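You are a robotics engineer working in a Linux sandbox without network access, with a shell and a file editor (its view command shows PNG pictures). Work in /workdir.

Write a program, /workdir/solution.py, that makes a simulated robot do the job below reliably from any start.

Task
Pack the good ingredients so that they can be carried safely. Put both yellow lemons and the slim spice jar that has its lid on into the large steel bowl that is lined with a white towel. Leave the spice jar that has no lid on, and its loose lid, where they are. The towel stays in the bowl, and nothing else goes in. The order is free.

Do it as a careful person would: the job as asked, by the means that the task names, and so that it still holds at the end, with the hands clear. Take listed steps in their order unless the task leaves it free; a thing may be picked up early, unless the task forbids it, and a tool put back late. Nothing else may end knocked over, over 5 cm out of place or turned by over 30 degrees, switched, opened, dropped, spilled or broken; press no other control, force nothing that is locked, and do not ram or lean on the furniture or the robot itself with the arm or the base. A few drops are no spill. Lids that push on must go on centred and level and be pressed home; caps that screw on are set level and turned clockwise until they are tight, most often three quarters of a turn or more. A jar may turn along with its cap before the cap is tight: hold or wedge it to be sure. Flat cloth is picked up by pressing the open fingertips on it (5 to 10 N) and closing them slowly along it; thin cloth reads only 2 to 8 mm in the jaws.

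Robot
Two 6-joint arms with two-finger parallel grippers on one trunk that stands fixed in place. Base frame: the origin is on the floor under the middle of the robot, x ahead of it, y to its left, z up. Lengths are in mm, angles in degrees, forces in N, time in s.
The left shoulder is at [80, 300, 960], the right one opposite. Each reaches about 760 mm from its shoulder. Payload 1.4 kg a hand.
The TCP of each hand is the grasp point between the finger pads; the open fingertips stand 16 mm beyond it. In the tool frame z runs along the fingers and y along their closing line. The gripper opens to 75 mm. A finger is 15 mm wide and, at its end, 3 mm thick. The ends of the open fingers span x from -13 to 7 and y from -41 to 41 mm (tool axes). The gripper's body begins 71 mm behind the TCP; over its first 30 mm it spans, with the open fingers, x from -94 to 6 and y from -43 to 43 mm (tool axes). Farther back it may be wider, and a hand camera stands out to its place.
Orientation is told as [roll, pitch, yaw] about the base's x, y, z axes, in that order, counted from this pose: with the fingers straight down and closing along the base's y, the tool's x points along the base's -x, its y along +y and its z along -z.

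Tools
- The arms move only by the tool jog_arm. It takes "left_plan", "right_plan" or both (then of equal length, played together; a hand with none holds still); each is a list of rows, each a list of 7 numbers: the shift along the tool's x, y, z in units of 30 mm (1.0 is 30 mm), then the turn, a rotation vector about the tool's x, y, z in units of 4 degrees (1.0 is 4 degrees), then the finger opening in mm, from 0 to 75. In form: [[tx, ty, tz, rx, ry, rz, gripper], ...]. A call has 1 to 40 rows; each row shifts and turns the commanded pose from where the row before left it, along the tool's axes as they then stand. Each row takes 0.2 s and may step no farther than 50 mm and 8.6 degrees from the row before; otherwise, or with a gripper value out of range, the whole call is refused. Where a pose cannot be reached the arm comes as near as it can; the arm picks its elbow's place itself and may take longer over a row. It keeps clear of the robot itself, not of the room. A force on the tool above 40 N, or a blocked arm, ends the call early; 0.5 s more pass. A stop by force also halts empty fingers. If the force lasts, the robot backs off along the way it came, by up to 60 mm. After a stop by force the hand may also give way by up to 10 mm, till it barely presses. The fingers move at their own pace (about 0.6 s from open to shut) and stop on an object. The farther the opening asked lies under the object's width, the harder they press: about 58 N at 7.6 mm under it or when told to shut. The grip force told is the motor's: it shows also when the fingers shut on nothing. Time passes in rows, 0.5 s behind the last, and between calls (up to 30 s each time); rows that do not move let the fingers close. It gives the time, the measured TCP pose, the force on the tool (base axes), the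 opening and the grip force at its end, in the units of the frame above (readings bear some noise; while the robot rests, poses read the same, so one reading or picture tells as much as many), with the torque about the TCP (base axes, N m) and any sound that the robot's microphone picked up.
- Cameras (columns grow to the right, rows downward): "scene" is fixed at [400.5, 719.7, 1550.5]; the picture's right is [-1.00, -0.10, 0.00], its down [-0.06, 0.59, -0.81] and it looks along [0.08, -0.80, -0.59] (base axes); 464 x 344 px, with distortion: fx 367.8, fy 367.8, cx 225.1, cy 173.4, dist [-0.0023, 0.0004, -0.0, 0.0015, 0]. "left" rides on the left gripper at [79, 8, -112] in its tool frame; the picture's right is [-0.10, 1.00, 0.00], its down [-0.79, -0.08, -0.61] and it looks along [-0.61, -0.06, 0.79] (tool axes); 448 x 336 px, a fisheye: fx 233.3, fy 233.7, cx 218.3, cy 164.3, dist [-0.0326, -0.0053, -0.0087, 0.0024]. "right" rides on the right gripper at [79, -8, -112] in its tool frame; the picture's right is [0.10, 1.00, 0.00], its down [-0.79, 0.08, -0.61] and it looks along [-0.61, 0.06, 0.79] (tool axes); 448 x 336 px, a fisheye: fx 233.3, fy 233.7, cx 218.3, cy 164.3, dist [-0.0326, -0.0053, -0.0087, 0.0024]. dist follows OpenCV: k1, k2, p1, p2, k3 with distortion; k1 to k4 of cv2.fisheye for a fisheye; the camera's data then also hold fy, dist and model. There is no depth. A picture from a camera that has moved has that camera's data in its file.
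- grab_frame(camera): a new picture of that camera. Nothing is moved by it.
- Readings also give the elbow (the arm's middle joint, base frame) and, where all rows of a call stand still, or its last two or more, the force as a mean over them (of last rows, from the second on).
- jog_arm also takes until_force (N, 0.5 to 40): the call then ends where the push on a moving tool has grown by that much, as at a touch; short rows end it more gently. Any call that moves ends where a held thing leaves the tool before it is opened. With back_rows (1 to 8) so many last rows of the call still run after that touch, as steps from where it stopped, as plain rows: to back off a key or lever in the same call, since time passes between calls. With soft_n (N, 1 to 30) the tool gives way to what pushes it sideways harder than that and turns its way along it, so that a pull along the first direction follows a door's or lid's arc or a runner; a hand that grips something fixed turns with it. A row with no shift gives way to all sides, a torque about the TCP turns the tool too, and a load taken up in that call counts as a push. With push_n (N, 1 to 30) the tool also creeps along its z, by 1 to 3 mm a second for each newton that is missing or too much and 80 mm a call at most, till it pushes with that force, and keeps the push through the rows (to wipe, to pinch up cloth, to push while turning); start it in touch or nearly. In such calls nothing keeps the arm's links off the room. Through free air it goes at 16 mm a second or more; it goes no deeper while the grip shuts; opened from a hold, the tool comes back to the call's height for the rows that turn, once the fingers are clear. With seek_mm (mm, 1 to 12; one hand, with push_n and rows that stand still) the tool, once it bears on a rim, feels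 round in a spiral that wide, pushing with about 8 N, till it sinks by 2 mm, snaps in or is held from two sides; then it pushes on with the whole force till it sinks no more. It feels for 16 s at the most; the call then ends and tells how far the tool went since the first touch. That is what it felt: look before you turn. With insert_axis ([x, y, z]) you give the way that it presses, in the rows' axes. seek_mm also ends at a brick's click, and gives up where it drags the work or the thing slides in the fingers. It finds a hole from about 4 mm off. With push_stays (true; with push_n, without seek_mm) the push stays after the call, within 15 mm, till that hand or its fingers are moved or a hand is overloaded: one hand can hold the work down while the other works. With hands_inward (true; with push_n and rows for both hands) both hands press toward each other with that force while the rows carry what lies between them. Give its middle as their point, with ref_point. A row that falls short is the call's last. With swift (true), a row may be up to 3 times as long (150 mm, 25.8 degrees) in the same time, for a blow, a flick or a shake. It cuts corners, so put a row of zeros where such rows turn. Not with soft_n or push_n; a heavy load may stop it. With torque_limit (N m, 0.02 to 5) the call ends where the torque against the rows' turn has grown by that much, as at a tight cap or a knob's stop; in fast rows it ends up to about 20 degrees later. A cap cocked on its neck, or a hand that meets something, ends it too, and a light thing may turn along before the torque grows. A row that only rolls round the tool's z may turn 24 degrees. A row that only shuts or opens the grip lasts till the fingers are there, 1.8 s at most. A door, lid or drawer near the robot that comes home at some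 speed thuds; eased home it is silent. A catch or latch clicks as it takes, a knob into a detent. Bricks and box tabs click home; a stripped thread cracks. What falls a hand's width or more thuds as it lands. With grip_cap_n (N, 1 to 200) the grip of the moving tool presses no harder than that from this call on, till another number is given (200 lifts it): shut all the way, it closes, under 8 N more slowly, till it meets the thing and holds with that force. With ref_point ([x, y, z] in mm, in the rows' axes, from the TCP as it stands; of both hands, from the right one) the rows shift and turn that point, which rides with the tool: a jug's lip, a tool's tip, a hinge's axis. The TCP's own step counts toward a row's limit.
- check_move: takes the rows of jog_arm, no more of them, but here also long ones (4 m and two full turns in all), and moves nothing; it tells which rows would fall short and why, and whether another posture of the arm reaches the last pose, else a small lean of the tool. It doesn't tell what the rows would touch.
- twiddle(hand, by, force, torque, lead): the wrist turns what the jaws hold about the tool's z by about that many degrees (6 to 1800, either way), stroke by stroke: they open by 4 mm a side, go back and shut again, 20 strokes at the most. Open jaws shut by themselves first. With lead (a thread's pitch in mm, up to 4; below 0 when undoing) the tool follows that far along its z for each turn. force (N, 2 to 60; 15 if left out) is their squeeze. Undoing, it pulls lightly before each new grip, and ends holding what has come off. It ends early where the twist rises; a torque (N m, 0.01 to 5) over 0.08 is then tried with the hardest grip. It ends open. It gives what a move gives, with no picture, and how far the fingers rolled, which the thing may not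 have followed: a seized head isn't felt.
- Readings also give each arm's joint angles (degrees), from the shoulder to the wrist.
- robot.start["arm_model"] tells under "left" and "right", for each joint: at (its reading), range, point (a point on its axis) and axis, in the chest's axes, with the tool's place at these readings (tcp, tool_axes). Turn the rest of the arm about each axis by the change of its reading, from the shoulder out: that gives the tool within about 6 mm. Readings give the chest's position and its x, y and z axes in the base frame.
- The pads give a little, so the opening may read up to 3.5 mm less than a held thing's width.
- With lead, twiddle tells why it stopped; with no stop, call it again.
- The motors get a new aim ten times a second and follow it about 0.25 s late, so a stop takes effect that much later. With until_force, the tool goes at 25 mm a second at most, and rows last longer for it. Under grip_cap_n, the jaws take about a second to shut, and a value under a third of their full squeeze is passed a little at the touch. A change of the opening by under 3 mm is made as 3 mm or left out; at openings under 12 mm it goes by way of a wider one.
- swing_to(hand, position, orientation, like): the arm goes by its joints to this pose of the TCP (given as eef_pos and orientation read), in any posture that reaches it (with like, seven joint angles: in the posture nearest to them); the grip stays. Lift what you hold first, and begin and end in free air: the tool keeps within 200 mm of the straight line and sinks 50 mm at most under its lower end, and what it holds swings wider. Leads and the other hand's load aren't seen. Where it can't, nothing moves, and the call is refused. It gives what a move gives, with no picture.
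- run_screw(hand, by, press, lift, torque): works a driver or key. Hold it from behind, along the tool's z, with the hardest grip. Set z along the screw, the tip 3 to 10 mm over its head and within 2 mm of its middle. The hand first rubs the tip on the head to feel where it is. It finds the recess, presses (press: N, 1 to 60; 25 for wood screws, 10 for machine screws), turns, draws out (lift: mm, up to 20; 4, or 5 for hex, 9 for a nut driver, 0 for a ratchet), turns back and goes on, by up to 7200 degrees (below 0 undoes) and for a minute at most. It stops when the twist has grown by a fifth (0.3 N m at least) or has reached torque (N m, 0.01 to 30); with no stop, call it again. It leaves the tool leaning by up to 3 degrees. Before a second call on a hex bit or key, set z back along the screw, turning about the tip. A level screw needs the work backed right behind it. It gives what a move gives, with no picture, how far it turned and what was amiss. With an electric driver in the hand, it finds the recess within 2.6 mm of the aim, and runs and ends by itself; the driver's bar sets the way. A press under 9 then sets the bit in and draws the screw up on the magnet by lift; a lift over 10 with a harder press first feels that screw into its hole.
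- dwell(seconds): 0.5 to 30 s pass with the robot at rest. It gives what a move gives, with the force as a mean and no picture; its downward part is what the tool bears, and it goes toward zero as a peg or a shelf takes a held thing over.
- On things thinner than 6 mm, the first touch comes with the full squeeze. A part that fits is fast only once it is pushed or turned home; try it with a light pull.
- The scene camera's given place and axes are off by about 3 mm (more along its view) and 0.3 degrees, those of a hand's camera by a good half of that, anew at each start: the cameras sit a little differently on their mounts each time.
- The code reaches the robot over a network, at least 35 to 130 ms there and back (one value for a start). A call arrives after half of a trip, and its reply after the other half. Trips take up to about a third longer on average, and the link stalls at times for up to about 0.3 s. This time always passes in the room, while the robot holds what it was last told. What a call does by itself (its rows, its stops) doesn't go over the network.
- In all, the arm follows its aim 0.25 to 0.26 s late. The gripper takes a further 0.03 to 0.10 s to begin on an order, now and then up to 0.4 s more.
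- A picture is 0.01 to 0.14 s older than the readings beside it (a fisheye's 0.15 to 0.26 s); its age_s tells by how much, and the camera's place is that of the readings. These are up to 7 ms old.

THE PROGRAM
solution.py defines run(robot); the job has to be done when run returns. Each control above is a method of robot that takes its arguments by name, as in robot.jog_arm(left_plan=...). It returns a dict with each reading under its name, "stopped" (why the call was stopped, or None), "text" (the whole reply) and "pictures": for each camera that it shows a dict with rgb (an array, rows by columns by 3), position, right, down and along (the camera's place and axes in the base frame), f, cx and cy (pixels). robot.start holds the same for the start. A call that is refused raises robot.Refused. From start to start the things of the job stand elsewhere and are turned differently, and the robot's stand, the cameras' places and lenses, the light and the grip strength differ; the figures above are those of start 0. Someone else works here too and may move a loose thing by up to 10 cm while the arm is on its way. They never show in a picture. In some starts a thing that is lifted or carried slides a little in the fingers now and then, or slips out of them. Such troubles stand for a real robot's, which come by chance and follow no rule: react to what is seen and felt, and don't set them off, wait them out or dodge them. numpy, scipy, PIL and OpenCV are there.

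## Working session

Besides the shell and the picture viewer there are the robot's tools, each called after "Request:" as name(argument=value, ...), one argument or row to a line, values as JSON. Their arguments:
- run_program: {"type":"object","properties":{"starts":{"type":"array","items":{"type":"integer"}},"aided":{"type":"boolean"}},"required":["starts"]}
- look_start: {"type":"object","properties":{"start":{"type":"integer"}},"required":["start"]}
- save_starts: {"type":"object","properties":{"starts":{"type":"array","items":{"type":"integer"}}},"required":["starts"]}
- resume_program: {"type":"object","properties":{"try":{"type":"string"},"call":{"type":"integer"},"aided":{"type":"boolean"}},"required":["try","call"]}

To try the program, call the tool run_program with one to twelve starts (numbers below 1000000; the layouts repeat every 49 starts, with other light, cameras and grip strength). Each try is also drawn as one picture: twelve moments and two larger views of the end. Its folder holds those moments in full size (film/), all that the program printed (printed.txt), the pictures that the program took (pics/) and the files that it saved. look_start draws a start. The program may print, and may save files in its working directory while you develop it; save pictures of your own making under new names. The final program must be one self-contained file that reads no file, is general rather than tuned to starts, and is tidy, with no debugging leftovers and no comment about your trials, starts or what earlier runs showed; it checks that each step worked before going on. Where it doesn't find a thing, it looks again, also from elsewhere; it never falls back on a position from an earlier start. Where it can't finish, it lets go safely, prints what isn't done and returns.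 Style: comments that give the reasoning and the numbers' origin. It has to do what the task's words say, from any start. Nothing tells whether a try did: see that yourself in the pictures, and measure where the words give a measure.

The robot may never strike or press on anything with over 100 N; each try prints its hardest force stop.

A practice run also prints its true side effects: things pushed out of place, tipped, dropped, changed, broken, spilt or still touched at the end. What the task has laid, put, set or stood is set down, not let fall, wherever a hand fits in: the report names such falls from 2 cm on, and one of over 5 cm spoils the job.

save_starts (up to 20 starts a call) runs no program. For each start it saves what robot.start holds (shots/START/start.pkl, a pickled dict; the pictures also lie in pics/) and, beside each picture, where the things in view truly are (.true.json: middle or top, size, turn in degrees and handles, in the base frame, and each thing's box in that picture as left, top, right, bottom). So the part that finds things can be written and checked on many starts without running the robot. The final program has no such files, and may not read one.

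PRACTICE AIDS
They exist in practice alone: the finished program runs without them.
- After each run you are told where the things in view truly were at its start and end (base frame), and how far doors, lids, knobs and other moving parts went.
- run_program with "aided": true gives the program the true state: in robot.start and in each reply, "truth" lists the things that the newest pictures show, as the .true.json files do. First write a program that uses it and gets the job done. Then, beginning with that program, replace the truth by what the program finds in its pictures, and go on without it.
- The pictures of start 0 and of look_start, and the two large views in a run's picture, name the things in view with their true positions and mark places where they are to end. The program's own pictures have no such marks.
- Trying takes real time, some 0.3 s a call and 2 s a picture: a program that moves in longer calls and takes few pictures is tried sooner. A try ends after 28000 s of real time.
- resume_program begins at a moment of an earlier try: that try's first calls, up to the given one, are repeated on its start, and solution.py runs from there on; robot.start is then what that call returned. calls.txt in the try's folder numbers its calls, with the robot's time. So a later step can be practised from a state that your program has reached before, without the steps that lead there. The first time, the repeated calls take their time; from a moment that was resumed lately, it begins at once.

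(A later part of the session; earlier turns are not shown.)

```bash
cd /workdir; cat src/p1.py src/p2.py
```

```text
"""Pack both lemons and the closed spice jar into the towel-lined steel bowl.

Each round looks over the counter, takes one thing under the eye of the hand's camera,
lowers it into the bowl until it touches, lets go and looks into the bowl.

The arms are soft, and a hand truly lies some degrees and millimetres off its reading.
So every move is measured from where the hand has got to, and the last stretch to a
thing or into the bowl is aimed with that hand's own camera, which shares the error.

Lengths are in mm, angles in degrees, places in the base frame unless said otherwise.
"""
import copy
import time
from collections import Counter, namedtuple

import cv2
import numpy as np
from scipy import ndimage
from scipy.optimize import least_squares
from scipy.spatial.transform import Rotation

# ---------------------------------------------------------------- things and their sizes

WANTED = Counter(lemon=2, jar=1)
UP = np.array([0.0, 0.0, 1.0])
COUNTER_Z = 875.0
WORK_AREA = np.array([[280.0, -650.0], [900.0, 650.0]])  # the counter, as far as arms reach
SHARED_X, SHARED_SPAN = 530.0, 250  # middle and radius of its part that both arms reach into

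# The bowl is 125 high and 256 across; inside it is half an ellipsoid with a flat floor.
# Its place is always given by the middle of its rim.
BOWL_HEIGHT, RIM_RADIUS, BOWL_FLOOR = 125.0, 128.0, 4.0
WALL_RADIUS, WALL_DEPTH = 123.0, 135.0
RIM_Z = COUNTER_Z + BOWL_HEIGHT
TOWEL = 12.0  # what the crumpled towel keeps of its thickness under a load

# A lemon is 85 x 57, a jar 100 x 43, a lid 18 x 39. For clearances each is a row of balls:
# (place along its axis, radius).
LEMON_RADIUS, LEMON_HALF, JAR_RADIUS, JAR_HALF = 28.7, 38.0, 21.5, 50.0
LID_RADIUS, LID_HALF, LID_PLACE = 19.5, 9.0, 44.0
JAR_BALLS = [(t, 23.5) for t in (-32, -16, 0, 18, 35)]
BALLS = {"lemon": [(-24, 19), (-11, 27), (0, 29), (11, 27), (24, 19)], "jar": JAR_BALLS,
         "open jar": JAR_BALLS, "loose lid": [(0, 20)]}
HEADINGS = np.arange(0.0, 180.0, 6.0)  # the ways a lemon is tried lying


def unit(v):
    return v / (np.linalg.norm(v, axis=-1, keepdims=True) + 1e-12)


def turn(axis, degrees):
    """Rotation matrices about one axis, for one angle or an array of them."""
    return Rotation.from_rotvec(np.multiply.outer(degrees, axis), degrees=True).as_matrix()


def level(degrees):
    """Level unit vectors with these headings."""
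    a = np.radians(degrees)
    return np.stack([np.cos(a), np.sin(a), 0 * a], -1)


def grid(*values):
    return np.stack(np.meshgrid(*values, indexing="ij"), -1).reshape(-1, len(values))


def across(a, b):
    """Distance seen from above."""
    return np.linalg.norm((a - b)[..., :2], axis=-1)


class Thing:
    """A thing's kind, middle and long axis (for a jar: toward its lid)."""

    def __init__(self, kind, centre, axis, doubt=0.0, heading_misfit=None):
        self.kind, self.centre, self.axis = kind, centre, axis
        self.doubt = doubt  # likely error of the place: the surest sighting counts
        self.heading_misfit = heading_misfit  # a lemon's misfit for each of HEADINGS

    def balls(self):
        return np.array([[*(self.centre + t * self.axis), r] for t, r in BALLS[self.kind]])

    def overlaps(self, other):
        """Whether the two reach so deep into each other that they must be one thing."""
        own, others = self.balls()[:, None], other.balls()
        apart = np.linalg.norm(own[..., :3] - others[:, :3], axis=2)
        return bool((apart < 0.7 * (own[..., 3] + others[:, 3])).any())

    def add_heading(self, misfit):
        """A lemon seen end-on looks round; each further view narrows its heading down."""
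        self.heading_misfit = self.heading_misfit + misfit
        self.axis = level(HEADINGS[self.heading_misfit.argmin()])

    def moved(self, shift, rotation=np.eye(3)):
        """The thing turned about the origin, then shifted."""
        other = copy.copy(self)
        other.centre, other.axis = rotation @ self.centre + shift, rotation @ self.axis
        return other


# ---------------------------------------------------------------- the arm and the hand

SIGN = {"left": 1, "right": -1}
X, Y = np.eye(3)[:2]
FINGERS_DOWN = np.diag([-1.0, 1.0, -1.0])  # the tool's axes at orientation [0, 0, 0]
OPEN = 75.0

# Link lengths and joint ranges as robot.start["arm_model"] gives them. The third of the
# seven joint readings is always zero and is left out.
SHOULDER, SHOULDER_OUT = np.array([60.0, 300.0, 960.0]), 20.0
UPPER_ARM, FOREARM, FOREARM_BEND, WRIST, HAND, HAND_ASIDE = 264.0, 252.2, 13.8, 74.0, 166.3, 44.0
JOINT_RANGE = np.array([[-148, 173], [-88, 118], [2, 175], [-88, 88], [2, 178], [-118, 118]])
JOINT_SPARE = 4.0  # soft joints need some travel beyond the pose that they are to hold
STRETCH = UPPER_ARM + FOREARM - 6  # shoulder to wrist; a straight elbow can't be steered

Pose = namedtuple("Pose", "tcp axes")  # axes: the tool's x, y and z as columns


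def shoulder(side):
    return SHOULDER * [1, SIGN[side], 1]


def bearing(side, point):
    """Heading from the shoulder to a point."""
    x, y, _ = point - shoulder(side)
    return np.degrees(np.arctan2(y, x))


def tool_axes(heading, lean, roll):
    """Fingers that lean from straight down toward a heading, rolled about themselves."""
    return turn(UP, heading) @ turn(-Y, lean) @ FINGERS_DOWN @ turn(UP, roll)


def joints_for(side, tcp, axes):
    """Joint angles (elbow up) and shoulder-to-wrist distance, for one pose or many."""
    sign, x, y, z = SIGN[side], axes[..., 0], axes[..., 1], axes[..., 2]
    wrist = tcp - HAND * z - HAND_ASIDE * x - shoulder(side)
    heading = np.arctan2(wrist[..., 1], wrist[..., 0])
    c, s = np.cos(heading), np.sin(heading)
    sideways = np.arcsin(np.clip(z[..., 1] * c - z[..., 0] * s, -1, 1))
    pitch = np.arctan2(z[..., 0] * c + z[..., 1] * s, z[..., 2]) % (2 * np.pi)
    out = np.hypot(wrist[..., 0], wrist[..., 1]) - SHOULDER_OUT - WRIST * np.sin(pitch)
    rise = wrist[..., 2] - WRIST * np.cos(pitch)
    stretch = np.hypot(out, rise)
    elbow = np.arccos(np.clip(
        (stretch**2 - UPPER_ARM**2 - FOREARM**2) / (2 * UPPER_ARM * FOREARM), -1, 1))
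    lift = np.arctan2(out, rise) - np.arctan2(FOREARM * np.sin(elbow),
                                              UPPER_ARM + FOREARM * np.cos(elbow))
    normal = np.stack([-np.cos(pitch) * c, -np.cos(pitch) * s, np.sin(pitch)], -1)
    roll = np.arctan2((y * normal).sum(-1), -(x * normal).sum(-1))
    angles = np.stack([-sign * heading, lift, elbow, pitch - lift - elbow,
                       sign * sideways, -sign * roll], -1)
    return np.degrees(angles) + [0, 0, FOREARM_BEND, -FOREARM_BEND, 90, 0], stretch


def chain(side, joints):
    """The tool's pose at these joint angles."""
    sign = SIGN[side]
    axes = turn(UP, -sign * joints[0])
    upper = axes @ turn(Y, joints[1])
    fore = upper @ turn(Y, joints[2] - FOREARM_BEND)
    link = fore @ turn(Y, joints[3] + FOREARM_BEND)
    tool = link @ turn(X, -sign * (joints[4] - 90)) @ turn(UP, -sign * joints[5])
    elbow = shoulder(side) + SHOULDER_OUT * axes[:, 0] + UPPER_ARM * upper[:, 2]
    wrist = elbow + FOREARM * fore[:, 2]
    return Pose(wrist + WRIST * link[:, 2] + tool @ [HAND_ASIDE, 0, HAND], tool)


def reachable(side, tcp, axes, spare=0.0):
    joints, stretch = joints_for(side, tcp, axes)
    inside = (joints > JOINT_RANGE[:, 0] + JOINT_SPARE) & (joints < JOINT_RANGE[:, 1] - JOINT_SPARE)
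    return inside.all(-1) & (stretch < STRETCH - spare)


def pitch_axis(side, pose):
    """The shoulder's level axis; a positive turn about it raises the hand."""
    return level(-SIGN[side] * joints_for(side, *pose)[0][0] - 90)


def hand_balls(opening):
    """The hand as balls (x, y, z, radius) in the tool frame, after the gripper's stated
    extents and its look: wedge-shaped fingers, a plate, the motor, the camera's stalk."""
    finger = [(3, 1.5, 14, 2), (-8, 1.5, 14, 2), (1, 2, 0, 4), (-18, 2, 0, 4), (0, 7, -20, 6),
              (-36, 5, -20, 6), (0, 13, -38, 6), (-30, 12, -38, 6), (-60, 6, -38, 6),
              (0, 19, -54, 6), (-30, 18, -54, 6), (-58, 14, -54, 6), (-82, 6, -52, 6)]
    balls = [(x, s * (opening / 2 + y), z, r) for s in (-1, 1) for x, y, z, r in finger]
    balls += [(x, y, -70, 10) for x in (-84, -57, -31, -4) for y in (-33, 0, 33)]
    balls += [(-82, y, -90, 12) for y in (-12, 12)]
    balls += [(-44, 0, z, 30) for z in (-100, -125, -150, -175, -205, -240)]
    balls += [(x, 0, -117, 7) for x in (0, 20, 40, 60)] + [(84, 0, -119, 21)]
    return np.array(balls, float)


def carried(balls, tcp, axes):
    """Middles of tool-frame balls in the base frame, for one pose or many."""
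    return np.einsum("...ij,mj->...mi", axes, balls[:, :3]) + tcp[..., None, :]


def lowest(balls, tcp, axes):
    return (carried(balls, tcp, axes)[..., 2] - balls[:, 3]).min(-1)


def angle_between(axes, other):
    trace = np.einsum("...ij,...ij->...", axes, other)
    return np.degrees(np.arccos(np.clip((trace - 1) / 2, -1, 1)))


# ---------------------------------------------------------------- seeing

# Colours are log ratios, taken against the counter's wood in the same camera. That cancels
# the light and the camera's cast. Steel, towel and label all come out at GREY.
GREY = np.array([-0.19, -0.37])  # (red / green, green / blue)
RING = level(np.arange(0.0, 360.0, 4.0))
SPOKES = level(np.arange(0.0, 360.0, 7.5))[:, :2]
SPOKE_WEIGHT = 0.2  # neighbouring spokes share their errors, so five count as one


def at_pixels(image, pixels):
    """The image's values at these (column, row) places; NaN outside the picture."""
    return ndimage.map_coordinates(image, [pixels[..., 1], pixels[..., 0]], order=1, cval=np.nan)


class View:
    """A picture with its camera. `wood` is that camera's colour of the counter."""

    def __init__(self, picture, on_hand, wood=None):
        self.lens, self.on_hand = picture, on_hand
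        self.position = np.array(picture["position"], float)
        self.axes = np.array([picture["right"], picture["down"], picture["along"]], float)
        # The stated errors of a camera's place, and what they do to a height seen with it.
        self.angle_sd, self.place_sd, self.height_sd = (3.5, 10, 18) if on_hand else (0.3, 2, 4)
        # The blur and the 12 grey levels keep the grain of dark parts out of the ratios.
        self.log = np.log(cv2.GaussianBlur(picture["rgb"].astype(np.float32), (0, 0), 0.7) + 12)
        # Where the room shows: a fisheye's corners are black.
        row, column = np.indices(self.log.shape[:2])
        off_middle = np.hypot(column - picture["cx"], row - picture["cy"]) / picture["f"]
        self.clear = np.float32(off_middle < 0.95)
        colour = np.dstack([self.log[..., :2] - self.log[..., 1:], self.log[..., 1]])
        self.wood = self.counter_colour(colour) if wood is None else wood
        red, warm, bright = np.moveaxis(colour - self.wood, -1, 0)
        # Each limit lies between the wood's grain and the thing's colour in shadow.
        self.yellow = (warm > 0.3) & (red > -0.25) & (red < 0.1 + 0.08 * warm)
        self.warm = cv2.blur(warm, (5, 5))
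        self.green = (red < -0.48) & (warm > -0.3)
        woodness = np.clip(1 - (red * GREY[0] + warm * GREY[1]) / (GREY @ GREY), 0, 1)
        self.white = (woodness < 0.45) & (bright > -0.7)
        self.woodness = np.where(ndimage.binary_dilation(self.yellow, iterations=2), 0, woodness)
        # Label and herbs are some 0.22 less red than the wood, the jar's lid 0.65 and more.
        self.body_green, self.lid_green = np.clip(-red / 0.22, 0, 1), np.clip(-2 * red - 0.3, 0, 1)

    def hide(self, balls, pose):
        """Marks what a convex part in the tool frame covers: it has edges, but not the rim's."""
        points = carried(balls, *pose)[:, None] + (balls[:, 3:, None] + 2) * SPOKES @ self.axes[:2]
        corners = cv2.convexHull(self.project(points).reshape(-1, 2).astype(np.int32))
        cv2.fillConvexPoly(self.clear, corners, 0)

    def counter_colour(self, colour):
        """Wood is the warm majority of what lies where the counter is."""
        points = grid(np.arange(450.0, 760, 10), np.arange(-450.0, 451, 10), [COUNTER_Z])
        seen = np.stack([self.sample(colour[..., k], points) for k in range(3)], -1)
        seen = seen[np.isfinite(seen).all(1)]
        warmth = seen[:, 0] + seen[:, 1]
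        return np.median(seen[warmth > np.percentile(warmth, 80) - 0.25], 0)

    def project(self, points):
        c, k = self.lens, self.lens["dist"]
        x, y, z = np.moveaxis((points - self.position) @ self.axes.T, -1, 0)
        if c["model"] == "fisheye":
            r = np.hypot(x, y) + 1e-9
            t = np.minimum(np.arctan2(r, z), 1.45)  # beyond the picture the series turns back
            t2 = t * t
            scale = t * (1 + t2 * (k[0] + t2 * (k[1] + t2 * (k[2] + t2 * k[3])))) / r
            a, b = x * scale, y * scale
        else:
            x, y = x / np.maximum(z, 1), y / np.maximum(z, 1)
            r2 = np.minimum(x * x + y * y, 3.0)
            scale = 1 + r2 * (k[0] + r2 * (k[1] + r2 * k[4]))
            a = x * scale + 2 * k[2] * x * y + k[3] * (r2 + 2 * x * x)
            b = y * scale + 2 * k[3] * x * y + k[2] * (r2 + 2 * y * y)
        return np.stack([c["f"] * a + c["cx"], c["fy"] * b + c["cy"]], -1)

    def rays(self, pixels):
        c = self.lens
        matrix = np.array([[c["f"], 0, c["cx"]], [0, c["fy"], c["cy"]], [0, 0, 1]])
        undistort = cv2.fisheye.undistortPoints if c["model"] == "fisheye" else cv2.undistortPoints
        flat = undistort(np.array(pixels, float).reshape(-1, 1, 2), matrix, np.array(c["dist"], float))
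        return unit(np.insert(flat[:, 0], 2, 1, axis=1)) @ self.axes

    def sample(self, image, points):
        return at_pixels(image, self.project(points))

    def pixel_size(self, points):
        return np.linalg.norm(points - self.position, axis=-1) / self.lens["f"]

    def corrected(self, tilt, rise, pivot):
        """The same picture from a camera tilted about the pivot and raised."""
        other = copy.copy(self)
        other.axes = self.axes @ tilt.T
        other.position = pivot + tilt @ (self.position - pivot) + rise * UP
        return other

    def doubt(self, centre):
        distance = np.linalg.norm(centre - self.position)
        return self.place_sd + distance * np.radians(self.angle_sd) + 2 * distance / self.lens["f"]


# The bowl. Its inside is grey, its outside mirrors the wood, and its rim is a bead 5 wide
# that mirrors the room: of any colour, but with an edge on each side.

RimFit = namedtuple("RimFit", "bowl tilt rise view merit", defaults=(None, 0.0))
BEAD = 2.6
STRIP = np.arange(-70.0, 70.1, 0.5)  # places on a line across the rim


def locate_bowl(view, middle, span):
    """Roughly, the place where a ring of the rim's size has grey inside and wood outside."""
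    steps = np.arange(-span, span + 1.0, 10)
    places = middle + grid(steps, steps, [0])
    places = places[across(places, middle) <= span]

    def ring(radius):
< truncated lines 321-400 >
...ne to a point, which is then in it or mirrored."""
    line = view.position + np.linspace(0, 1, 80)[:, None] * (point - view.position) - bowl
    inside = np.linalg.norm(line / [WALL_RADIUS, WALL_RADIUS, WALL_DEPTH], axis=1) < 0.9
    return bool((inside & (line[:, 2] < 0)).any())


# Lemons, the loose lid and labels are fitted as ellipsoids of known size. Their outline may
# be cut by a finger or run into another patch of their colour, so strays count little.

Patch = namedtuple("Patch", "sight half_angle outline")


def patches(view, mask, least):
    """The round parts of a mask, each around the largest disc that fits into it. The outline
    is a sight line for each of SPOKES, NaN where that finds no edge."""
    mask = ndimage.binary_fill_holes(ndimage.binary_closing(mask, iterations=2))
    depth = ndimage.distance_transform_edt(mask)
    peaks = np.argwhere((depth == ndimage.maximum_filter(depth, 5)) & (depth >= least))
    taken = []
    for row, column in sorted(peaks, key=lambda peak: -depth[tuple(peak)]):
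        radius = depth[row, column]
        if any(np.hypot(row - r, column - c) < 1.2 * size for r, c, size in taken):
            continue
        taken.append((row, column, radius))
        pixels = [column, row] + np.arange(radius - 1.5, 2 * radius + 2, 0.25)[:, None] * SPOKES[:, None]
        inside = at_pixels(mask.astype(float), pixels)
        edge = np.arange(len(SPOKES)), (~(inside > 0.75)).argmax(1)
        outline = view.rays(pixels[edge])
        outline[~(inside[edge] <= 0.75)] = np.nan
        yield Patch(view.rays([column, row])[0], radius / view.lens["f"], outline)


def fit_ellipsoid(view, patch, axes, half_length, radius, z, z_sd):
    """Middle and misfit, for each of these axes, of an ellipsoid at a height near z that has
    the patch's outline. The misfit is about 5 for a clean outline, and 1 more for each 4 %
    of it that is astray."""
    seen = np.isfinite(patch.outline[:, 0])
    squeeze = np.eye(3) + (radius / half_length - 1) * axes[:, :, None] * axes[:, None]  # to a ball
    rays = unit(patch.outline[seen] @ squeeze)
    way = np.tile(patch.sight * min(radius, 1.3 * half_length) / patch.half_angle, (len(axes), 1))
    for leniency in np.r_[4, 4, 2, 2, np.ones(6)]:
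        middle = way[:, None] @ squeeze
        aside = middle - (rays * middle).sum(2, keepdims=True) * rays
        sd = leniency * np.minimum(0.5 + 0.6 * view.pixel_size(view.position + way), 2.5)[:, None]
        miss = (np.linalg.norm(aside, axis=2) - radius) / sd
        off_height = (view.position[2] + way[:, 2] - z) / z_sd
        slope = unit(aside) @ squeeze / sd[..., None]
        weighted = slope * (SPOKE_WEIGHT / (1 + miss**2))[..., None]
        normal = weighted.transpose(0, 2, 1) @ slope + np.diag([1e-6, 1e-6, 1 / z_sd**2])
        pull = (weighted * miss[..., None]).sum(1) + off_height[:, None] * UP / z_sd
        way = way - np.linalg.solve(normal, pull[..., None])[..., 0]
    misfit = np.minimum(np.log1p(miss**2), 2.8).sum(1) + 2.8 * (~seen).sum()
    filled = patch.half_angle * np.linalg.norm(way, axis=1) / min(radius, half_length)
    too_small = np.maximum(0.85 - filled, 0) / 0.07  # a speck has a clean outline too
    return view.position + way, SPOKE_WEIGHT * misfit + off_height**2 + too_small**2


def find_yellow(view, ground, ground_sd):
    """Lemons and loose lids, told apart by size and shape, on a ground of about this height."""
    found = []
    for patch in patches(view, view.yellow, 2):
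        centres, misfit = fit_ellipsoid(view, patch, level(HEADINGS), LEMON_HALF, LEMON_RADIUS,
                                        ground + LEMON_RADIUS, ground_sd)
        (lid,), (lid_misfit,) = fit_ellipsoid(view, patch, UP[None], LID_HALF + 3, LID_RADIUS + 1,
                                              ground + LID_HALF, ground_sd)
        k = misfit.argmin()
        DBG_Y.append((centres[k], HEADINGS[k], misfit[k], lid, lid_misfit))  #DBG
        # Peel is 0.6 and more warmer than the wood, olive cloth 0.4; glare pales single spots.
        core = view.position + 100 * (patch.sight + 0.5 * patch.half_angle * SPOKES @ view.axes[:2])
        if misfit[k] < min(lid_misfit, 17) and np.nanmedian(view.sample(view.warm, core)) > 0.5:
            found.append(Thing("lemon", centres[k], level(HEADINGS[k]),
                               view.doubt(centres[k]) + 2 * misfit[k], misfit))
        elif lid_misfit < 12:
            found.append(Thing("loose lid", lid, UP, view.doubt(lid) + 2 * lid_misfit))
    return found


def find_labelled_jars(view):
    """Standing jars, by their white label: about as high as wide, its middle 35 up."""
    found = []
    for patch in patches(view, view.white, 4):
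        (label,), (misfit,) = fit_ellipsoid(view, patch, UP[None], JAR_RADIUS, JAR_RADIUS,
                                            COUNTER_Z + 35, view.height_sd)
        if misfit < 9:
            found.append(Thing("open jar", label + (JAR_HALF - 35) * UP, UP, view.doubt(label)))
    return found


def lemon_in_hand(view, lemon):
    """A held lemon as the camera sees it now; it may have slid."""
    for patch in patches(view, view.yellow, 25):
        (centre,), (misfit,) = fit_ellipsoid(view, patch, lemon.axis[None], LEMON_HALF, LEMON_RADIUS,
                                             lemon.centre[2], 30)
        if misfit < 17 and np.linalg.norm(centre - lemon.centre) < 30:
            return Thing("lemon", centre, lemon.axis)
    return lemon


# The closed jar is known by its green lid. Glare and shadow eat into that lid, so its
# place comes from the outline of the whole jar against the wood.

def green_blobs(view, least):
    """Sight line and solid angle of each green blob of so many pixels, the largest first."""
    labels, count = ndimage.label(view.green)
    blobs = [np.argwhere(labels == label)[:, ::-1] for label in range(1, count + 1)]
    return [(view.rays(pixels.mean(0))[0], len(pixels) / view.lens["f"]**2)
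            for pixels in sorted(blobs, key=len, reverse=True)[:6] if len(pixels) >= least]


def outline_table(start, end, radius, free_end):
    """Points on a cylinder's outline: along the axis, sideways, bulge of the free end, bulge
    toward the camera; then the outward normal: sideways, along the axis."""
    arc = level(np.arange(-48.0, 49, 16))[:, :2]
    sides = [(t, s * radius, 0, 0, s, 0) for t in np.arange(start + 4, end, 7.0) for s in (-1, 1)]
    if free_end < 0:
        return np.array(sides + [(start, radius * s, -radius * c, 0, 0.4 * s, -1) for c, s in arc])
    return np.array(sides + [(end, radius * s, radius * c, 0, 0.4 * s, 1) for c, s in arc]
                    + [(start, radius * s, 0, radius * c, 0, -1) for c, s in arc])


BODY_OUTLINE = outline_table(-JAR_HALF + 1, 18, JAR_RADIUS, -1)
LID_OUTLINE = outline_table(LID_PLACE - LID_HALF, LID_PLACE + LID_HALF, LID_RADIUS, 1)


def outline_step(view, image, table, centres, axes, band):
    """By how much the image is higher just inside each outline point than just outside."""
    sight = unit(centres - view.position)
    side = unit(np.cross(axes, sight))
    upward, near = np.cross(sight, side), np.cross(axes, side)
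    bulge = near * np.sign((near * upward).sum(1, keepdims=True))
    points = centres[:, None] + table[:, :4] @ np.stack([axes, side, bulge, near], 1)
    normals = table[:, 4:] @ np.stack([side, upward], 1)
    normals *= np.maximum(band, 1.6 * view.pixel_size(centres))[:, None, None]
    steps = [view.sample(image, points - k * normals) - view.sample(image, points + k * normals)
             for k in (0.5, 1.6)]
    return np.nan_to_num(np.mean(steps, 0))


def fit_jar(view, lids, axes):
    """The standing or lying jar that best explains the picture, and its score (0 to 1). The
    search begins with each of these places of the lid, combined with each of these axes."""
    upright = axes[0, 2] > 0.7
    height = COUNTER_Z + (JAR_HALF if upright else JAR_RADIUS)

    def score(lids, axes, band):
        centres = lids - LID_PLACE * axes
        slant = np.linalg.norm(axes[:, :2], axis=1) if upright else axes[:, 2]
        return (0.5 * outline_step(view, view.body_green, BODY_OUTLINE, centres, axes, band).mean(1)
                + 0.5 * outline_step(view, view.lid_green, LID_OUTLINE, centres, axes, band).mean(1)
                - 0.02 * ((centres[:, 2] - height) / view.height_sd)**2
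                - 0.01 * (np.degrees(slant) / (view.angle_sd + 0.5))**2)

    lids, axes = np.repeat(lids, len(axes), 0), np.tile(axes, (len(lids), 1))
    # Refine: scatter round the best few, ever closer, and judge by an ever narrower band.
    noise = np.random.default_rng(0).normal
    scores = score(lids, axes, 8.0)
    for spread in (6.0, 4.5, 3.0, 2.0, 1.4, 1.0):
        parents = np.resize(np.argsort(-scores)[:8], 240)
        lids, axes = lids[parents], axes[parents]
        lids = lids + spread * (noise(size=(240, 3))
                                + 2 * noise(size=(240, 1)) * unit(lids - view.position))
        wobble = np.radians(0.6 * spread) * noise(size=(240, 3))
        axes = unit(axes + wobble * (1 if upright else [2, 2, 1]))
        scores = score(lids, axes, 1.5 + spread)
    k = scores.argmax()
    centre = lids[k] - LID_PLACE * axes[k]
    axis = UP if upright else unit(axes[k] * [1, 1, 0])
    return Thing("jar", centre, axis, view.doubt(centre) + 60 * (1 - scores[k])), scores[k]


def jars_at_green(view):
    """For each green blob, the standing and the lying jar whose lid it might be."""
    way = 70 * 1.01 ** np.arange(330)
    for sight, size in green_blobs(view, 10):
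        # The lid lies on the blob's sight line, at a fitting height and at most as large as seen.
        lids = (view.position + way[:, None] * sight)[(size * way**2 > 150) & (size * way**2 < 2600)]
        for height, axes in ((JAR_HALF + LID_PLACE, UP[None]), (JAR_RADIUS, RING[::3])):
            fitting = lids[np.abs(lids[:, 2] - COUNTER_Z - height) < 2.5 * view.height_sd]
            if len(fitting):
                yield fit_jar(view, fitting[::1 + len(fitting) // 25], axes)


def follow_jar(view, jar):
    """A lying jar near where it was, by its body: pointing away, it hides its own lid."""
    steps = np.arange(-30.0, 31, 7.5)
    lids = jar.centre + LID_PLACE * jar.axis + grid(steps, steps, [-10, 0, 10])
    now, score = fit_jar(view, lids, turn(UP, np.array([-8.0, 0, 8])) @ jar.axis)
    DBG_FITS[:] = [(now, score)]  #DBG
    return [now] if score > 0.3 else []  # the body's outline alone scores up to 0.5


def find_closed_jar(views, bowl):
    """In one picture a standing jar looks much like one that lies pointing away. Only the
    true pose comes out alike from several sides, so the views vote; standing wins a tie."""
    fits = [[(jar, score + 0.05 * jar.axis[2]) for jar, score in jars_at_green(view)
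             if score > 0.24 and on_counter(view, jar, bowl)] for view in views]

    def alike(a, b):
        return across(a.centre, b.centre) < a.doubt + b.doubt and a.axis @ b.axis > 0.85

    def votes(jar):
        return sum(max([score for other, score in own if alike(jar, other)], default=0) for own in fits)

    jars = [jar for own in fits for jar, _ in own]
    if not jars:
        return []
    winner = max(jars, key=votes)
    return [min((jar for jar in jars if alike(jar, winner)), key=lambda jar: jar.doubt)]


def jar_in_hand(view, jar, hand):
    """A held jar as the camera sees it now: it may have slid along its axis, as far as its lid,
    or swung about the pads. Anything can be behind it, so any edge along its body counts."""
    gripped = (hand.tcp - jar.centre) @ jar.axis
    slide, deeper, swing = grid(np.arange(-21.0, JAR_HALF + 12 - gripped, 3), [-6, -3, 0, 3, 6],
                                np.arange(-35, 36, 5)).T
    turns = turn(hand.axes[:, 1], swing)
    centres = (jar.centre - hand.tcp - slide[:, None] * jar.axis
               + deeper[:, None] * np.cross(hand.axes[:, 1], jar.axis))
    centres, axes = hand.tcp + (turns @ centres[..., None])[..., 0], turns @ jar.axis
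    steps = [outline_step(view, view.log[..., k], BODY_OUTLINE, centres, axes, 1.5) for k in range(3)]
    edges = np.minimum(np.linalg.norm(steps, axis=0) / 0.6, 1)
    foot = BODY_OUTLINE[:, 5] != 0
    score = (edges[:, ~foot].mean(1) + 0.4 * edges[:, foot].mean(1)
             + 1.5 * outline_step(view, view.lid_green, LID_OUTLINE, centres, axes, 3).mean(1)
             - 0.002 * np.abs(slide) - 0.005 * np.abs(swing) - 0.01 * np.abs(deeper))
    k = score.argmax()
    DBG_FITS[:] = [(slide[k], deeper[k], swing[k], score[k])]  #DBG
    return Thing("jar", centres[k], axes[k])


def on_counter(view, thing, bowl):
    """Whether a sighting is of something on the counter: not in the bowl, not mirrored in it."""
    telling = thing.centre + (thing.kind == "jar") * LID_PLACE * thing.axis
    return ((thing.centre[:2] > WORK_AREA[0]).all() and (thing.centre[:2] < WORK_AREA[1]).all()
            and view.doubt(telling) < 56  # 650 away, a hand's camera no longer tells things apart
            and across(telling, bowl) > 95 and not meets_bowl(view, telling, bowl))


def find_on_counter(views, bowl):
    """All things on the counter, each by its surest sighting."""
    things = find_closed_jar(views, bowl)
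    sightings = [thing for view in views
                 for thing in find_yellow(view, COUNTER_Z, view.height_sd) + find_labelled_jars(view)
                 if on_counter(view, thing, bowl)]
    for new in sorted(sightings, key=lambda thing: thing.doubt):
        same = [old for old in things if BALLS[old.kind] is BALLS[new.kind]
                and across(old.centre, new.centre) < max(45, old.doubt + new.doubt)]
        if not same:
            things.append(new)
        elif new.kind == "lemon":
            same[0].add_heading(new.heading_misfit)
    return things


def find_in_bowl(view, bowl):
    """Lemons in the bowl and places of a green lid there, both taken from the rim's middle."""
    def sighted_at(ray, z):
        return view.position + ray * (z - view.position[2]) / min(ray[2], -0.05) - bowl

    lemons = []
    for seen in sorted(find_yellow(view, COUNTER_Z + 32, 18), key=lambda thing: thing.doubt):
        # Size tells the height but poorly; on towel and wall a lemon's middle is 55 up or more.
        centre = sighted_at(unit(seen.centre - view.position), max(seen.centre[2], COUNTER_Z + 55))
        # A lemon's mirror image seems to lie in the wall, or in the lemon itself.
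        room = np.array([WALL_RADIUS, WALL_RADIUS, WALL_DEPTH]) - 0.6 * LEMON_RADIUS
        if (seen.kind == "lemon" and np.linalg.norm(centre / room) < 1
                and all(np.linalg.norm(centre - other.centre) > 1.6 * LEMON_RADIUS for other in lemons)):
            lemons.append(Thing("lemon", centre, seen.axis))
    lids = [sighted_at(ray, COUNTER_Z + 46) for ray, _ in green_blobs(view, 20)]
    return lemons, [lid for lid in lids if np.hypot(*lid[:2]) < 115]


DBG_FITS = []; DBG_Y = []  #DBG
```

```bash
cd /workdir; sed -n 100,200p src/p2.py
```

```text
# The bowl. Its inside is grey, its outside mirrors the wood, and its rim is a bead 5 wide
# that mirrors the room: of any colour, but with an edge on each side.

RimFit = namedtuple("RimFit", "bowl tilt rise view merit", defaults=(None, 0.0))
BEAD = 2.6
STRIP = np.arange(-70.0, 70.1, 0.5)  # places on a line across the rim


def locate_bowl(view, middle, span):
    """Roughly, the place where a ring of the rim's size has grey inside and wood outside."""
    steps = np.arange(-span, span + 1.0, 10)
    places = middle + grid(steps, steps, [0])
    places = places[across(places, middle) <= span]

    def ring(radius):
        return view.sample(view.woodness, places[:, None] + radius * RING[::3])

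    step = np.maximum(ring(RIM_RADIUS + 10) - ring(RIM_RADIUS - 10), 0)
    return places[np.nan_to_num(step - 0.3 * ring(70)).mean(1).argmax()]


def rim_evidence(view, points, normals):
    """How much each place on lines across the rim looks like the bead's middle: over 1 on the
    rim, about 0 elsewhere, NaN where the line is hidden."""
    pixels = view.project(points[:, None] + STRIP[:, None] * normals[:, None])
    strips = np.dstack([at_pixels(image, pixels)
                        for image in (*np.moveaxis(view.log, -1, 0), view.woodness, view.clear)])
    band = max(1.2, 1.2 * np.median(view.pixel_size(points)))

    def step(place, width):
        inner, outer = (np.roll(strips, -round(2 * (place + s * width)), 1) for s in (-1, 1))
        return outer - inner

    def edge(place):
        return np.minimum(np.linalg.norm(step(place, band)[..., :3], axis=2) / 0.5, 1)

    # Edges at the bead and wood beyond it speak for the rim, further edges beside it for clutter.
    evidence = (edge(BEAD) + 0.4 * edge(-BEAD) + np.maximum(step(BEAD, 2.5 * band)[..., 3], 0)
                - 0.6 * edge(-BEAD - 4 * band) - 0.5 * edge(BEAD + 4 * band))
    clear = ndimage.minimum_filter1d(np.nan_to_num(strips[..., 4]), 17) > 0.9
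    return np.where(clear, evidence, np.nan)


def fit_rim(view, pivot, guess, sighted=False):
    """The bowl, if it is within about 30 of the guess. A level circle of known size and height
    also tells how the camera is tilted about the pivot and how much higher it is than read.
    A guess that was `sighted` in this very picture is as wrong as the camera, and moves with it."""
    sd = np.array([10, 10, view.angle_sd, view.angle_sd, view.place_sd])
    random = np.random.default_rng(0)
    x, spread = np.zeros(5), np.diag((1.3 * sd)**2)
    shifts = np.vstack([np.radians(np.cross([X, Y], guess - pivot)), UP])
    line = guess - view.position
    follow = np.eye(5)[:2]  # from x to the bowl's shift
    follow[:, 2:] = sighted * (shifts - shifts[:, 2:] * line / line[2]).T[:2]

    def state(x):
        tilt = Rotation.from_rotvec([x[2], x[3], 0], degrees=True).as_matrix()
        return guess + [*(follow @ x), 0], tilt, x[4], view.corrected(tilt, x[4], pivot)

    # Scatter tries, keep the best, scatter like those; the evidence is blurred less each time.
    for blurs in ((5, 4, 3), (2.5, 2, 1.5), (1, 1, 0.7, 0.7)):
        origin, (bowl, _, _, seen_from) = x, state(x)
        points = bowl + (RIM_RADIUS - BEAD) * RING
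        normals = unit(np.cross(points - seen_from.position, np.cross(UP, RING)))
        evidence = rim_evidence(seen_from, points, normals)
        levers = np.radians(np.cross(normals, points - pivot))
        effect = normals[:, :2] @ follow  # of x on each line
        effect[:, 2:] += np.c_[levers[:, :2], -normals[:, 2]]
        for blur in blurs:
            table = ndimage.gaussian_filter1d(np.nan_to_num(evidence, nan=0.45), 2 * blur)
            tries = random.multivariate_normal(x, spread, 3000)
            columns = np.round(2 * ((tries - origin) @ effect.T - STRIP[0])).clip(0, len(STRIP) - 1)
            picks = np.arange(len(RING)), columns.astype(int)
            strain = ((tries / sd)**2).sum(1)
            merit = table[picks].sum(1) - 1.3 * strain / max(1, blur / 2)
            best = np.argsort(-merit)[:60]
            x, spread = tries[best].mean(0), 2 * np.cov(tries[best].T)
    found = evidence[picks][best[0]]
    support = (found > 0.55).sum() / (np.isfinite(found).sum() + 5)
    DBG_Y[:] = [strain[best[0]], support]  #DBG
    # A true rim shows along most of its visible length, with the camera near its reading.
    return RimFit(*state(x), merit[best[0]]) if support > 0.6 and strain[best[0]] < 16 else None


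def find_rim(view, pivot, guess):
    """The rim where it is expected or, if that fits better, where the bowl has been moved to."""
    fits = [fit_rim(view, pivot, guess)]
    elsewhere = locate_bowl(view, guess, 120)
    if fits[0] is None or across(elsewhere, guess) > 30:
        fits.append(fit_rim(view, pivot, elsewhere, sighted=True))
    return max(filter(None, fits), key=lambda fit: fit.merit, default=None)


def meets_bowl(view, point, bowl):
    """Whether the bowl lies on the sight line to a point, which is then in it or mirrored."""
    line = view.position + np.linspace(0, 1, 80)[:, None] * (point - view.position) - bowl
    inside = np.linalg.norm(line / [WALL_RADIUS, WALL_RADIUS, WALL_DEPTH], axis=1) < 0.9
    return bool((inside & (line[:, 2] < 0)).any())


# Lemons, the loose lid and labels are fitted as ellipsoids of known size. Their outline may
```

```bash
cd /workdir; cat src/p3.py; cat src/dbg.py src/inj.py
```

```text
# ---------------------------------------------------------------- planning

GRIP_POINT = np.array([-5.0, 0.0, -2.0])  # the middle of the pads, in the tool frame
STAND_OFF = 90.0  # back along the fingers: the camera has the whole thing in view
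WITHDRAW = 30.0  # back along the fingers after letting go: the tips are past the thing's middle
# Hand and load travel above this height: the rim, 20 that a loaded hand hangs lower than
# it reads, 15 for the joints' play, and as much again to spare.
CARRY_Z = RIM_Z + 60

Grasp = namedtuple("Grasp", "pose cost")
# Taken from the rim's middle. leeway: how much lower the hand may feel its way.
Release = namedtuple("Release", "tcp axes leeway load")


def orientations(side, point, headings, leans, rolls):
    """Tool axes for all combinations; headings count from the shoulder's bearing to a point."""
    angles = grid(bearing(side, point) + headings, leans, rolls)
    return tool_axes(*angles.T), angles


def clearance(middles, radii, bowl, things):
    """Least gap from each set of balls to the bowl's outside and to the things."""
    out, over = across(middles, bowl) - RIM_RADIUS, middles[..., 2] - bowl[2]
    gap = np.where((out > 0) & (over > 0), np.hypot(out, over), np.maximum(out, over))
    for thing in things:
        for *middle, radius in thing.balls():
            gap = np.minimum(gap, np.linalg.norm(middles - middle, axis=-1) - radius)
    return (gap - radii).min(-1)


def plan_grasp(side, thing, bowl, others, failed, settled=None):
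    """The best way for this arm to take a thing, or None. The hand shuns the poses in which it
    has `failed`, and keeps the axes `settled` unless others are clearly better. Costs are about
    1 for a trifle and 50 for a real risk."""
    others = [other for other in others if not other.overlaps(thing)]
    standing = thing.axis[2] > 0.7
    if thing.kind == "lemon":
        # Closing fingers turn a lemon straight; at 50 degrees askew it still fits between them.
        most_skew, best_lean, ground, grips = 50, 20, -LEMON_RADIUS, [(0, 0), (5, 0), (5, 6)]
    elif standing:
        # Taken at this lean, the jar lies level when the hand is rolled over in the bowl.
        most_skew, best_lean, ground, grips = 3, 55, -JAR_HALF, [(5, 0), (16, 0)]
    else:
        most_skew, best_lean, ground, grips = 15, 20, -JAR_RADIUS, [(6, 0), (6, 4)]
    ground += thing.centre[2]

    axes, _ = orientations(side, thing.centre, np.arange(-90, 91, 6), np.arange(0, 71, 2.5),
                           np.arange(-180, 180, 5))
    cost = np.zeros(len(axes))
    if settled is not None:
        cost = np.r_[0, 4 + 0.02 * angle_between(axes, settled)**2]
        axes = np.concatenate([settled[None], axes])
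    skew = np.degrees(np.arcsin(np.abs(axes[:, :, 1] @ thing.axis).clip(0, 1)))
    slope = np.degrees(np.arcsin(np.abs(axes[:, 2, 1]).clip(0, 1)))  # of the closing line
    lean = np.degrees(np.arccos(-axes[:, 2, 2].clip(-1, 1)))
    cost += 0.02 * skew**2 + 0.04 * slope**2 + (0.016 if standing else 0.004) * (lean - best_lean)**2
    for pose in failed:
        cost += 15 * np.exp(-(angle_between(axes, pose.axes) / 15)**2)
    keep = (skew < most_skew) & (slope < 28)
    axes, cost = axes[keep], cost[keep]

    hand = hand_balls(OPEN)
    tips, palm = hand[:, 2] > -5, hand[:, 2] < -60
    best = None
    for higher, farther_out in grips:
        tcp = thing.centre + higher * UP - axes @ (GRIP_POINT + [0, 0, farther_out])
        ok = reachable(side, tcp, axes) & reachable(side, tcp - STAND_OFF * axes[:, :, 2], axes)
        if not ok.any():
            continue
        tcp, ways = tcp[ok], axes[ok]
        middles = carried(hand, tcp, ways)
        # A fingertip may come near the counter and the palm near the thing: both are aimed by eye.
        gaps = [(middles[..., 2] - hand[:, 3] - ground + 12 * tips).min(1),
                clearance(middles[:, palm], hand[palm, 3], bowl, [thing]) + 12]
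        gaps += [clearance(middles - back * ways[:, None, :, 2], hand[:, 3], bowl, others)
                 for back in (0, STAND_OFF / 2, STAND_OFF)]
        gap = np.min(gaps, 0)
        joints, stretch = joints_for(side, tcp, ways)
        total = (cost[ok] + 0.06 * np.maximum(25 - gap, 0)**2 + 3 * np.maximum(8 - gap, 0)
                 + 0.02 * np.maximum(stretch - STRETCH + 20, 0)**2
                 + 0.06 * np.maximum(np.abs(joints[:, 3]) - 76, 0)**2 + 0.0005 * joints[:, 5]**2
                 + higher - grips[0][0] + farther_out)
        k = np.where(gap > -5, total, np.inf).argmin()  # the balls are 5 fuller than the parts
        if gap[k] > -5 and (best is None or total[k] < best.cost):
            best = Grasp(Pose(tcp[k], ways[k]), total[k])
            DBG_PLAN[:] = [round(float(v)) for v in (gap[k], skew[keep][ok][k], slope[keep][ok][k], lean[keep][ok][k], stretch[k], joints[k, 5], higher, farther_out, total[k])]  #DBG
    return best


def rest_height(points, radii, packed):
    """How low the middles of balls can sink from above at these places. All is taken from the
    rim's middle, and all that lies outside the bowl counts as high as the rim."""
    out = np.hypot(points[..., 0], points[..., 1])
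    on_wall = -(WALL_DEPTH - radii) * np.sqrt(np.maximum(1 - (out / (WALL_RADIUS - radii))**2, 0))
    on_rim = np.sqrt(np.maximum(radii**2 - np.maximum(WALL_RADIUS - out, 0)**2, 0))
    height = np.maximum(on_wall + on_rim, BOWL_FLOOR - BOWL_HEIGHT + radii)
    for x, y, z, radius in packed:
        room = (radii + radius)**2 - (points[..., 0] - x)**2 - (points[..., 1] - y)**2
        height = np.where(room > 0, np.maximum(height, z + np.sqrt(np.abs(room))), height)
    return height


def as_read(fit, tcp, axes):
    """The pose that the arm reads when its hand truly is at this place from the rim's middle."""
    return Pose(fit.bowl + tcp - fit.rise * UP, fit.tilt.T @ axes)


def plan_release(side, load, opening, fit, packed, blocked):
    """Where the hand can bring its load lowest in the bowl, or None. `blocked` are places
    of the load's middle below which it did not get."""
    bowl = fit.bowl
    # Only with the hand rolled sideways does its camera pass over the rim and see into the bowl.
    axes, angles = orientations(side, bowl, np.arange(-40, 41, 10), np.arange(15, 64, 3),
                                np.r_[-140:-59:10, 60:141:10])
    spots = np.vstack([radius * level(np.arange(0, 360, 360 / count))
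                       for radius, count in ((0, 1), (18, 6), (36, 12), (50, 16), (64, 16))])
    way, spot = grid(np.arange(len(axes)), np.arange(len(spots))).T
    tcp = (spots[spot] - axes[way] @ load.centre) * [1, 1, 0]
    keep = reachable(side, *as_read(fit, tcp - 70 * UP, axes[way]))
    way, spot, tcp = way[keep], spot[keep], tcp[keep]
    filled = np.vstack([np.zeros((0, 4))] + [thing.balls() for thing in packed])

    def stop(balls, margin):
        """The TCP's height when the first of these balls comes within `margin` of something.
        Packed things give way, so the margin is meant for the bowl alone."""
        offsets = carried(balls, np.zeros(3), axes).astype(np.float32)[way]
        points = offsets[..., :2] + tcp[:, None, :2].astype(np.float32)
        near = filled - [0, 0, 0, 0.7 * margin]
        return (rest_height(points, np.float32(balls[:, 3] + margin), near) - offsets[..., 2]).max(1)

    hand = hand_balls(opening)
    hand = hand[hand[:, 2] > -160]
    withdrawn = hand[hand[:, 2] < -45] - [0, 0, WITHDRAW, 0]
    load_stop, below_tcp = stop(load.balls(), TOWEL), -(axes @ load.centre)[way, 2]
    for place in blocked:
        near = across(spots[spot], place) < 28
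        load_stop[near] = np.maximum(load_stop, place[2] + below_tcp)[near]
    hand_stop, wary_stop = (stop(np.vstack([hand, withdrawn]), margin) for margin in (7, 17))
    tcp[:, 2] = np.maximum(load_stop, hand_stop)
    drop = np.maximum(hand_stop - load_stop, 0) + 0.5 * np.maximum(wary_stop - tcp[:, 2], 0)
    cost = tcp[:, 2] - below_tcp + 1.2 * drop + 0.002 * (angles[way, 0] - bearing(side, bowl))**2
    if load.kind == "jar":
        cost += 30 * (axes @ load.axis)[way, 2]**2  # laid level, it has nowhere to topple
    cost[~reachable(side, *as_read(fit, tcp, axes[way]), spare=4)] = np.inf
    if not np.isfinite(cost).any():
        return None
    k = cost.argmin()
    DBG_PLAN[:] = [round(float(v)) for v in (*spots[spot[k], :2], *angles[way[k]], RIM_Z + tcp[k, 2], RIM_Z + load_stop[k], RIM_Z + hand_stop[k], RIM_Z + wary_stop[k], cost[k])]  #DBG
    return Release(tcp[k], axes[way[k]], min(tcp[k, 2] - hand_stop[k] + 4, 22),
                   load.moved(tcp[k], axes[way[k]]))


def plan_lookout(side, bowl, roll_sign):
    """A pose from which the hand's camera looks steeply into the bowl, past the fingertips."""
    camera = np.array([79.0, 0.0, -112.0])
    sight = np.array([-0.28, 0.0, 0.96])  # the middle of the picture's part above the fingers
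    axes, _ = orientations(side, bowl, np.arange(-30, 31, 10), np.arange(15, 66, 2.5),
                           roll_sign * np.arange(40, 131, 10))
    tcp = bowl - 70 * UP - axes @ (camera + 330 * sight)
    ok = reachable(side, tcp, axes, spare=10) & (lowest(hand_balls(OPEN), tcp, axes) > CARRY_Z)
    k = np.where(ok, (axes @ sight)[:, 2], np.inf).argmin()
    return Pose(tcp[k], axes[k]) if ok[k] else None


def above(side, pose, balls, height):
    """The pose moved straight up until these balls clear a height. Where the arm can't do
    that, the hand leans or draws in as little as it takes."""
    lean, draw = grid(np.arange(-20.0, 41, 1), [0, 15, 30, 60]).T
    axes = turn(pitch_axis(side, pose), lean) @ pose.axes
    tcp = pose.tcp - draw[:, None] * level(bearing(side, pose.tcp))
    tcp += np.maximum(height - lowest(balls, tcp, axes), 0)[:, None] * UP
    k = (np.abs(lean) + 0.6 * draw + 1000 * ~reachable(side, tcp, axes, spare=5)).argmin()
    return Pose(tcp[k], axes[k])


def swung(side, pose, way):
    """The pose after the shoulder alone has raised it by this much."""
    joints = joints_for(side, *pose)[0]
    joints[1] -= np.degrees(way / (across(pose.tcp, shoulder(side)) - SHOULDER_OUT))
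    return chain(side, joints)


DBG_PLAN = []  #DBG


# ---- development only
import pickle, sys, traceback
np.set_printoptions(precision=1, suppress=True, linewidth=250)
_LOG, _NOTES, _R = [], [], []
def _fmt(a):
    if isinstance(a, (tuple, list)): return '(' + ' '.join(_fmt(x) for x in a) + ')'
    if isinstance(a, (float, np.floating)): return f'{a:.2f}' if abs(a) < 2 else f'{a:.1f}'
    return str(a)
def note(*a): _NOTES.append(f'{_R[0].clock:6.1f} #{_R[0].n} ' + ' '.join(_fmt(x) for x in a))
def snap(cam, tag):
    if _R[0].aided: _R[0].grab_frame(camera=cam, tag=tag)
class _Spy:
    def __init__(s, robot):
        s.robot, s.start, s.Refused, s.clock, s.n = robot, robot.start, robot.Refused, 0, 0
        s.last = robot.start; s.aided = 'truth' in robot.start
    def __getattr__(s, name):
        def call(**kw):
            tag = kw.pop('tag', None); s.n += 1
            try: r = getattr(s.robot, name)(**kw)
            except s.Refused as e: note('REFUSED', name, e); raise
            s.clock = r.get('clock', s.clock)
            if name == 'grab_frame':
                f = sys._getframe(2); cam = kw['camera']
                _LOG.append(dict(n=s.n, tag=tag or f.f_code.co_name, cam=cam, pic=r['pictures'][cam], truth=r.get('truth'), read={k: v for k, v in s.last.items() if k not in ('pictures', 'truth', 'text', 'arm_model')}))
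                if r.get('truth'): note('  T', cam, tag or '', *[f"{t['name'][:4]}{[round(v) for v in t['centre']]}".replace(' ', '') for t in r['truth'] if 'centre' in t])
            else:
                s.last = r
                if r.get('stopped'): note('STOP', r['stopped'], '|', r['text'][-300:].replace('\n', ' / '))
                elif any(w in r['text'] for w in ('sound', 'thud', 'short', 'reach')): note('TEXT', [l for l in r['text'].split('\n') if any(w in l for w in ('sound', 'thud', 'short', 'reach'))])
            return r
        return call
_run = run
def run(robot):
    spy = _Spy(robot); _R[:] = [spy]
    try: _run(spy)
    except Exception: traceback.print_exc(file=sys.stdout)
    finally:
        print(f'calls {spy.n} clock {spy.clock:.0f} pics {len(_LOG)}')
        open('notes.txt', 'w').write('\n'.join(_NOTES) + '\n'); pickle.dump(_LOG, open('log.pkl', 'wb'))


# ---- development only: falsify the program's own estimates to exercise its recovery paths
_RNG = []
def _rng(job):
    if not _RNG: _RNG.append(np.random.default_rng(int(job.robot.start['pictures']['scene']['rgb'].sum()) + SEED))
    return _RNG[0]
_choose, _place, _pick, _done = Job.choose, Job.place, Job.pick, set()
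def choose(self):
    c = _choose(self)
    if c and 'thing' in MODE:
        t = c[1]; key = (t.kind, c[0].side)
        if key not in _done:
            _done.add(key); r = _rng(self); old = t.centre
            for _ in range(50):
                p = old + r.uniform(75, 100) * level(r.uniform(0, 360))
                if across(p, self.bowl) > 175 and p[0] > 360 and all(across(p, o.centre) > 75 for o in self.things if o is not t):
                    t.centre = p
                    if t.kind == 'lemon': t.heading_misfit = np.roll(t.heading_misfit, r.integers(30)); t.add_heading(0)
                    g = plan_grasp(c[0].side, t, self.bowl, [o for o in self.things if o is not t])
                    if g: note('INJECT thing', t.kind, old, p); return c[0], t, g
            t.centre = old
    return c
def place(self, arm):
    key = ('bowl', arm.load.kind, arm.side)
    if 'bowl' in MODE and key not in _done:
        _done.add(key); r = _rng(self); old = self.bowl
        self.bowl = old + r.uniform(20, 100) * level(r.uniform(0, 360)); note('INJECT bowl', old, self.bowl)
    return _place(self, arm)
def pick(self, arm, thing, grasp):
    _pick(self, arm, thing, grasp)
    key = ('drop', thing.kind)
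    if 'drop' + thing.kind in MODE and key not in _done:
        _done.add(key); r = _rng(self)
        rel = plan_release(arm.side, arm.load, 70, RimFit(self.bowl, np.eye(3), -10.0), self.packed, [])
        goal = above(arm.side, as_read(RimFit(self.bowl, np.eye(3), -10.0), rel.tcp, rel.axes), arm.balls(), CARRY_Z)
        a, b = (joints_for(arm.side, *p)[0] for p in (arm.pose, goal)); share = r.choice([0, 0.15, 0.3, 0.5, 1.0])
        if share: arm.move([above(arm.side, chain(arm.side, a + share * (b - a)), arm.balls(), CARRY_Z)])
        note('INJECT drop', thing.kind, share, arm.pose.tcp)
        arm.fingers(75); arm.fingers(0)
        raise Setback('injected drop')
Job.choose, Job.place, Job.pick = choose, place, pick
```

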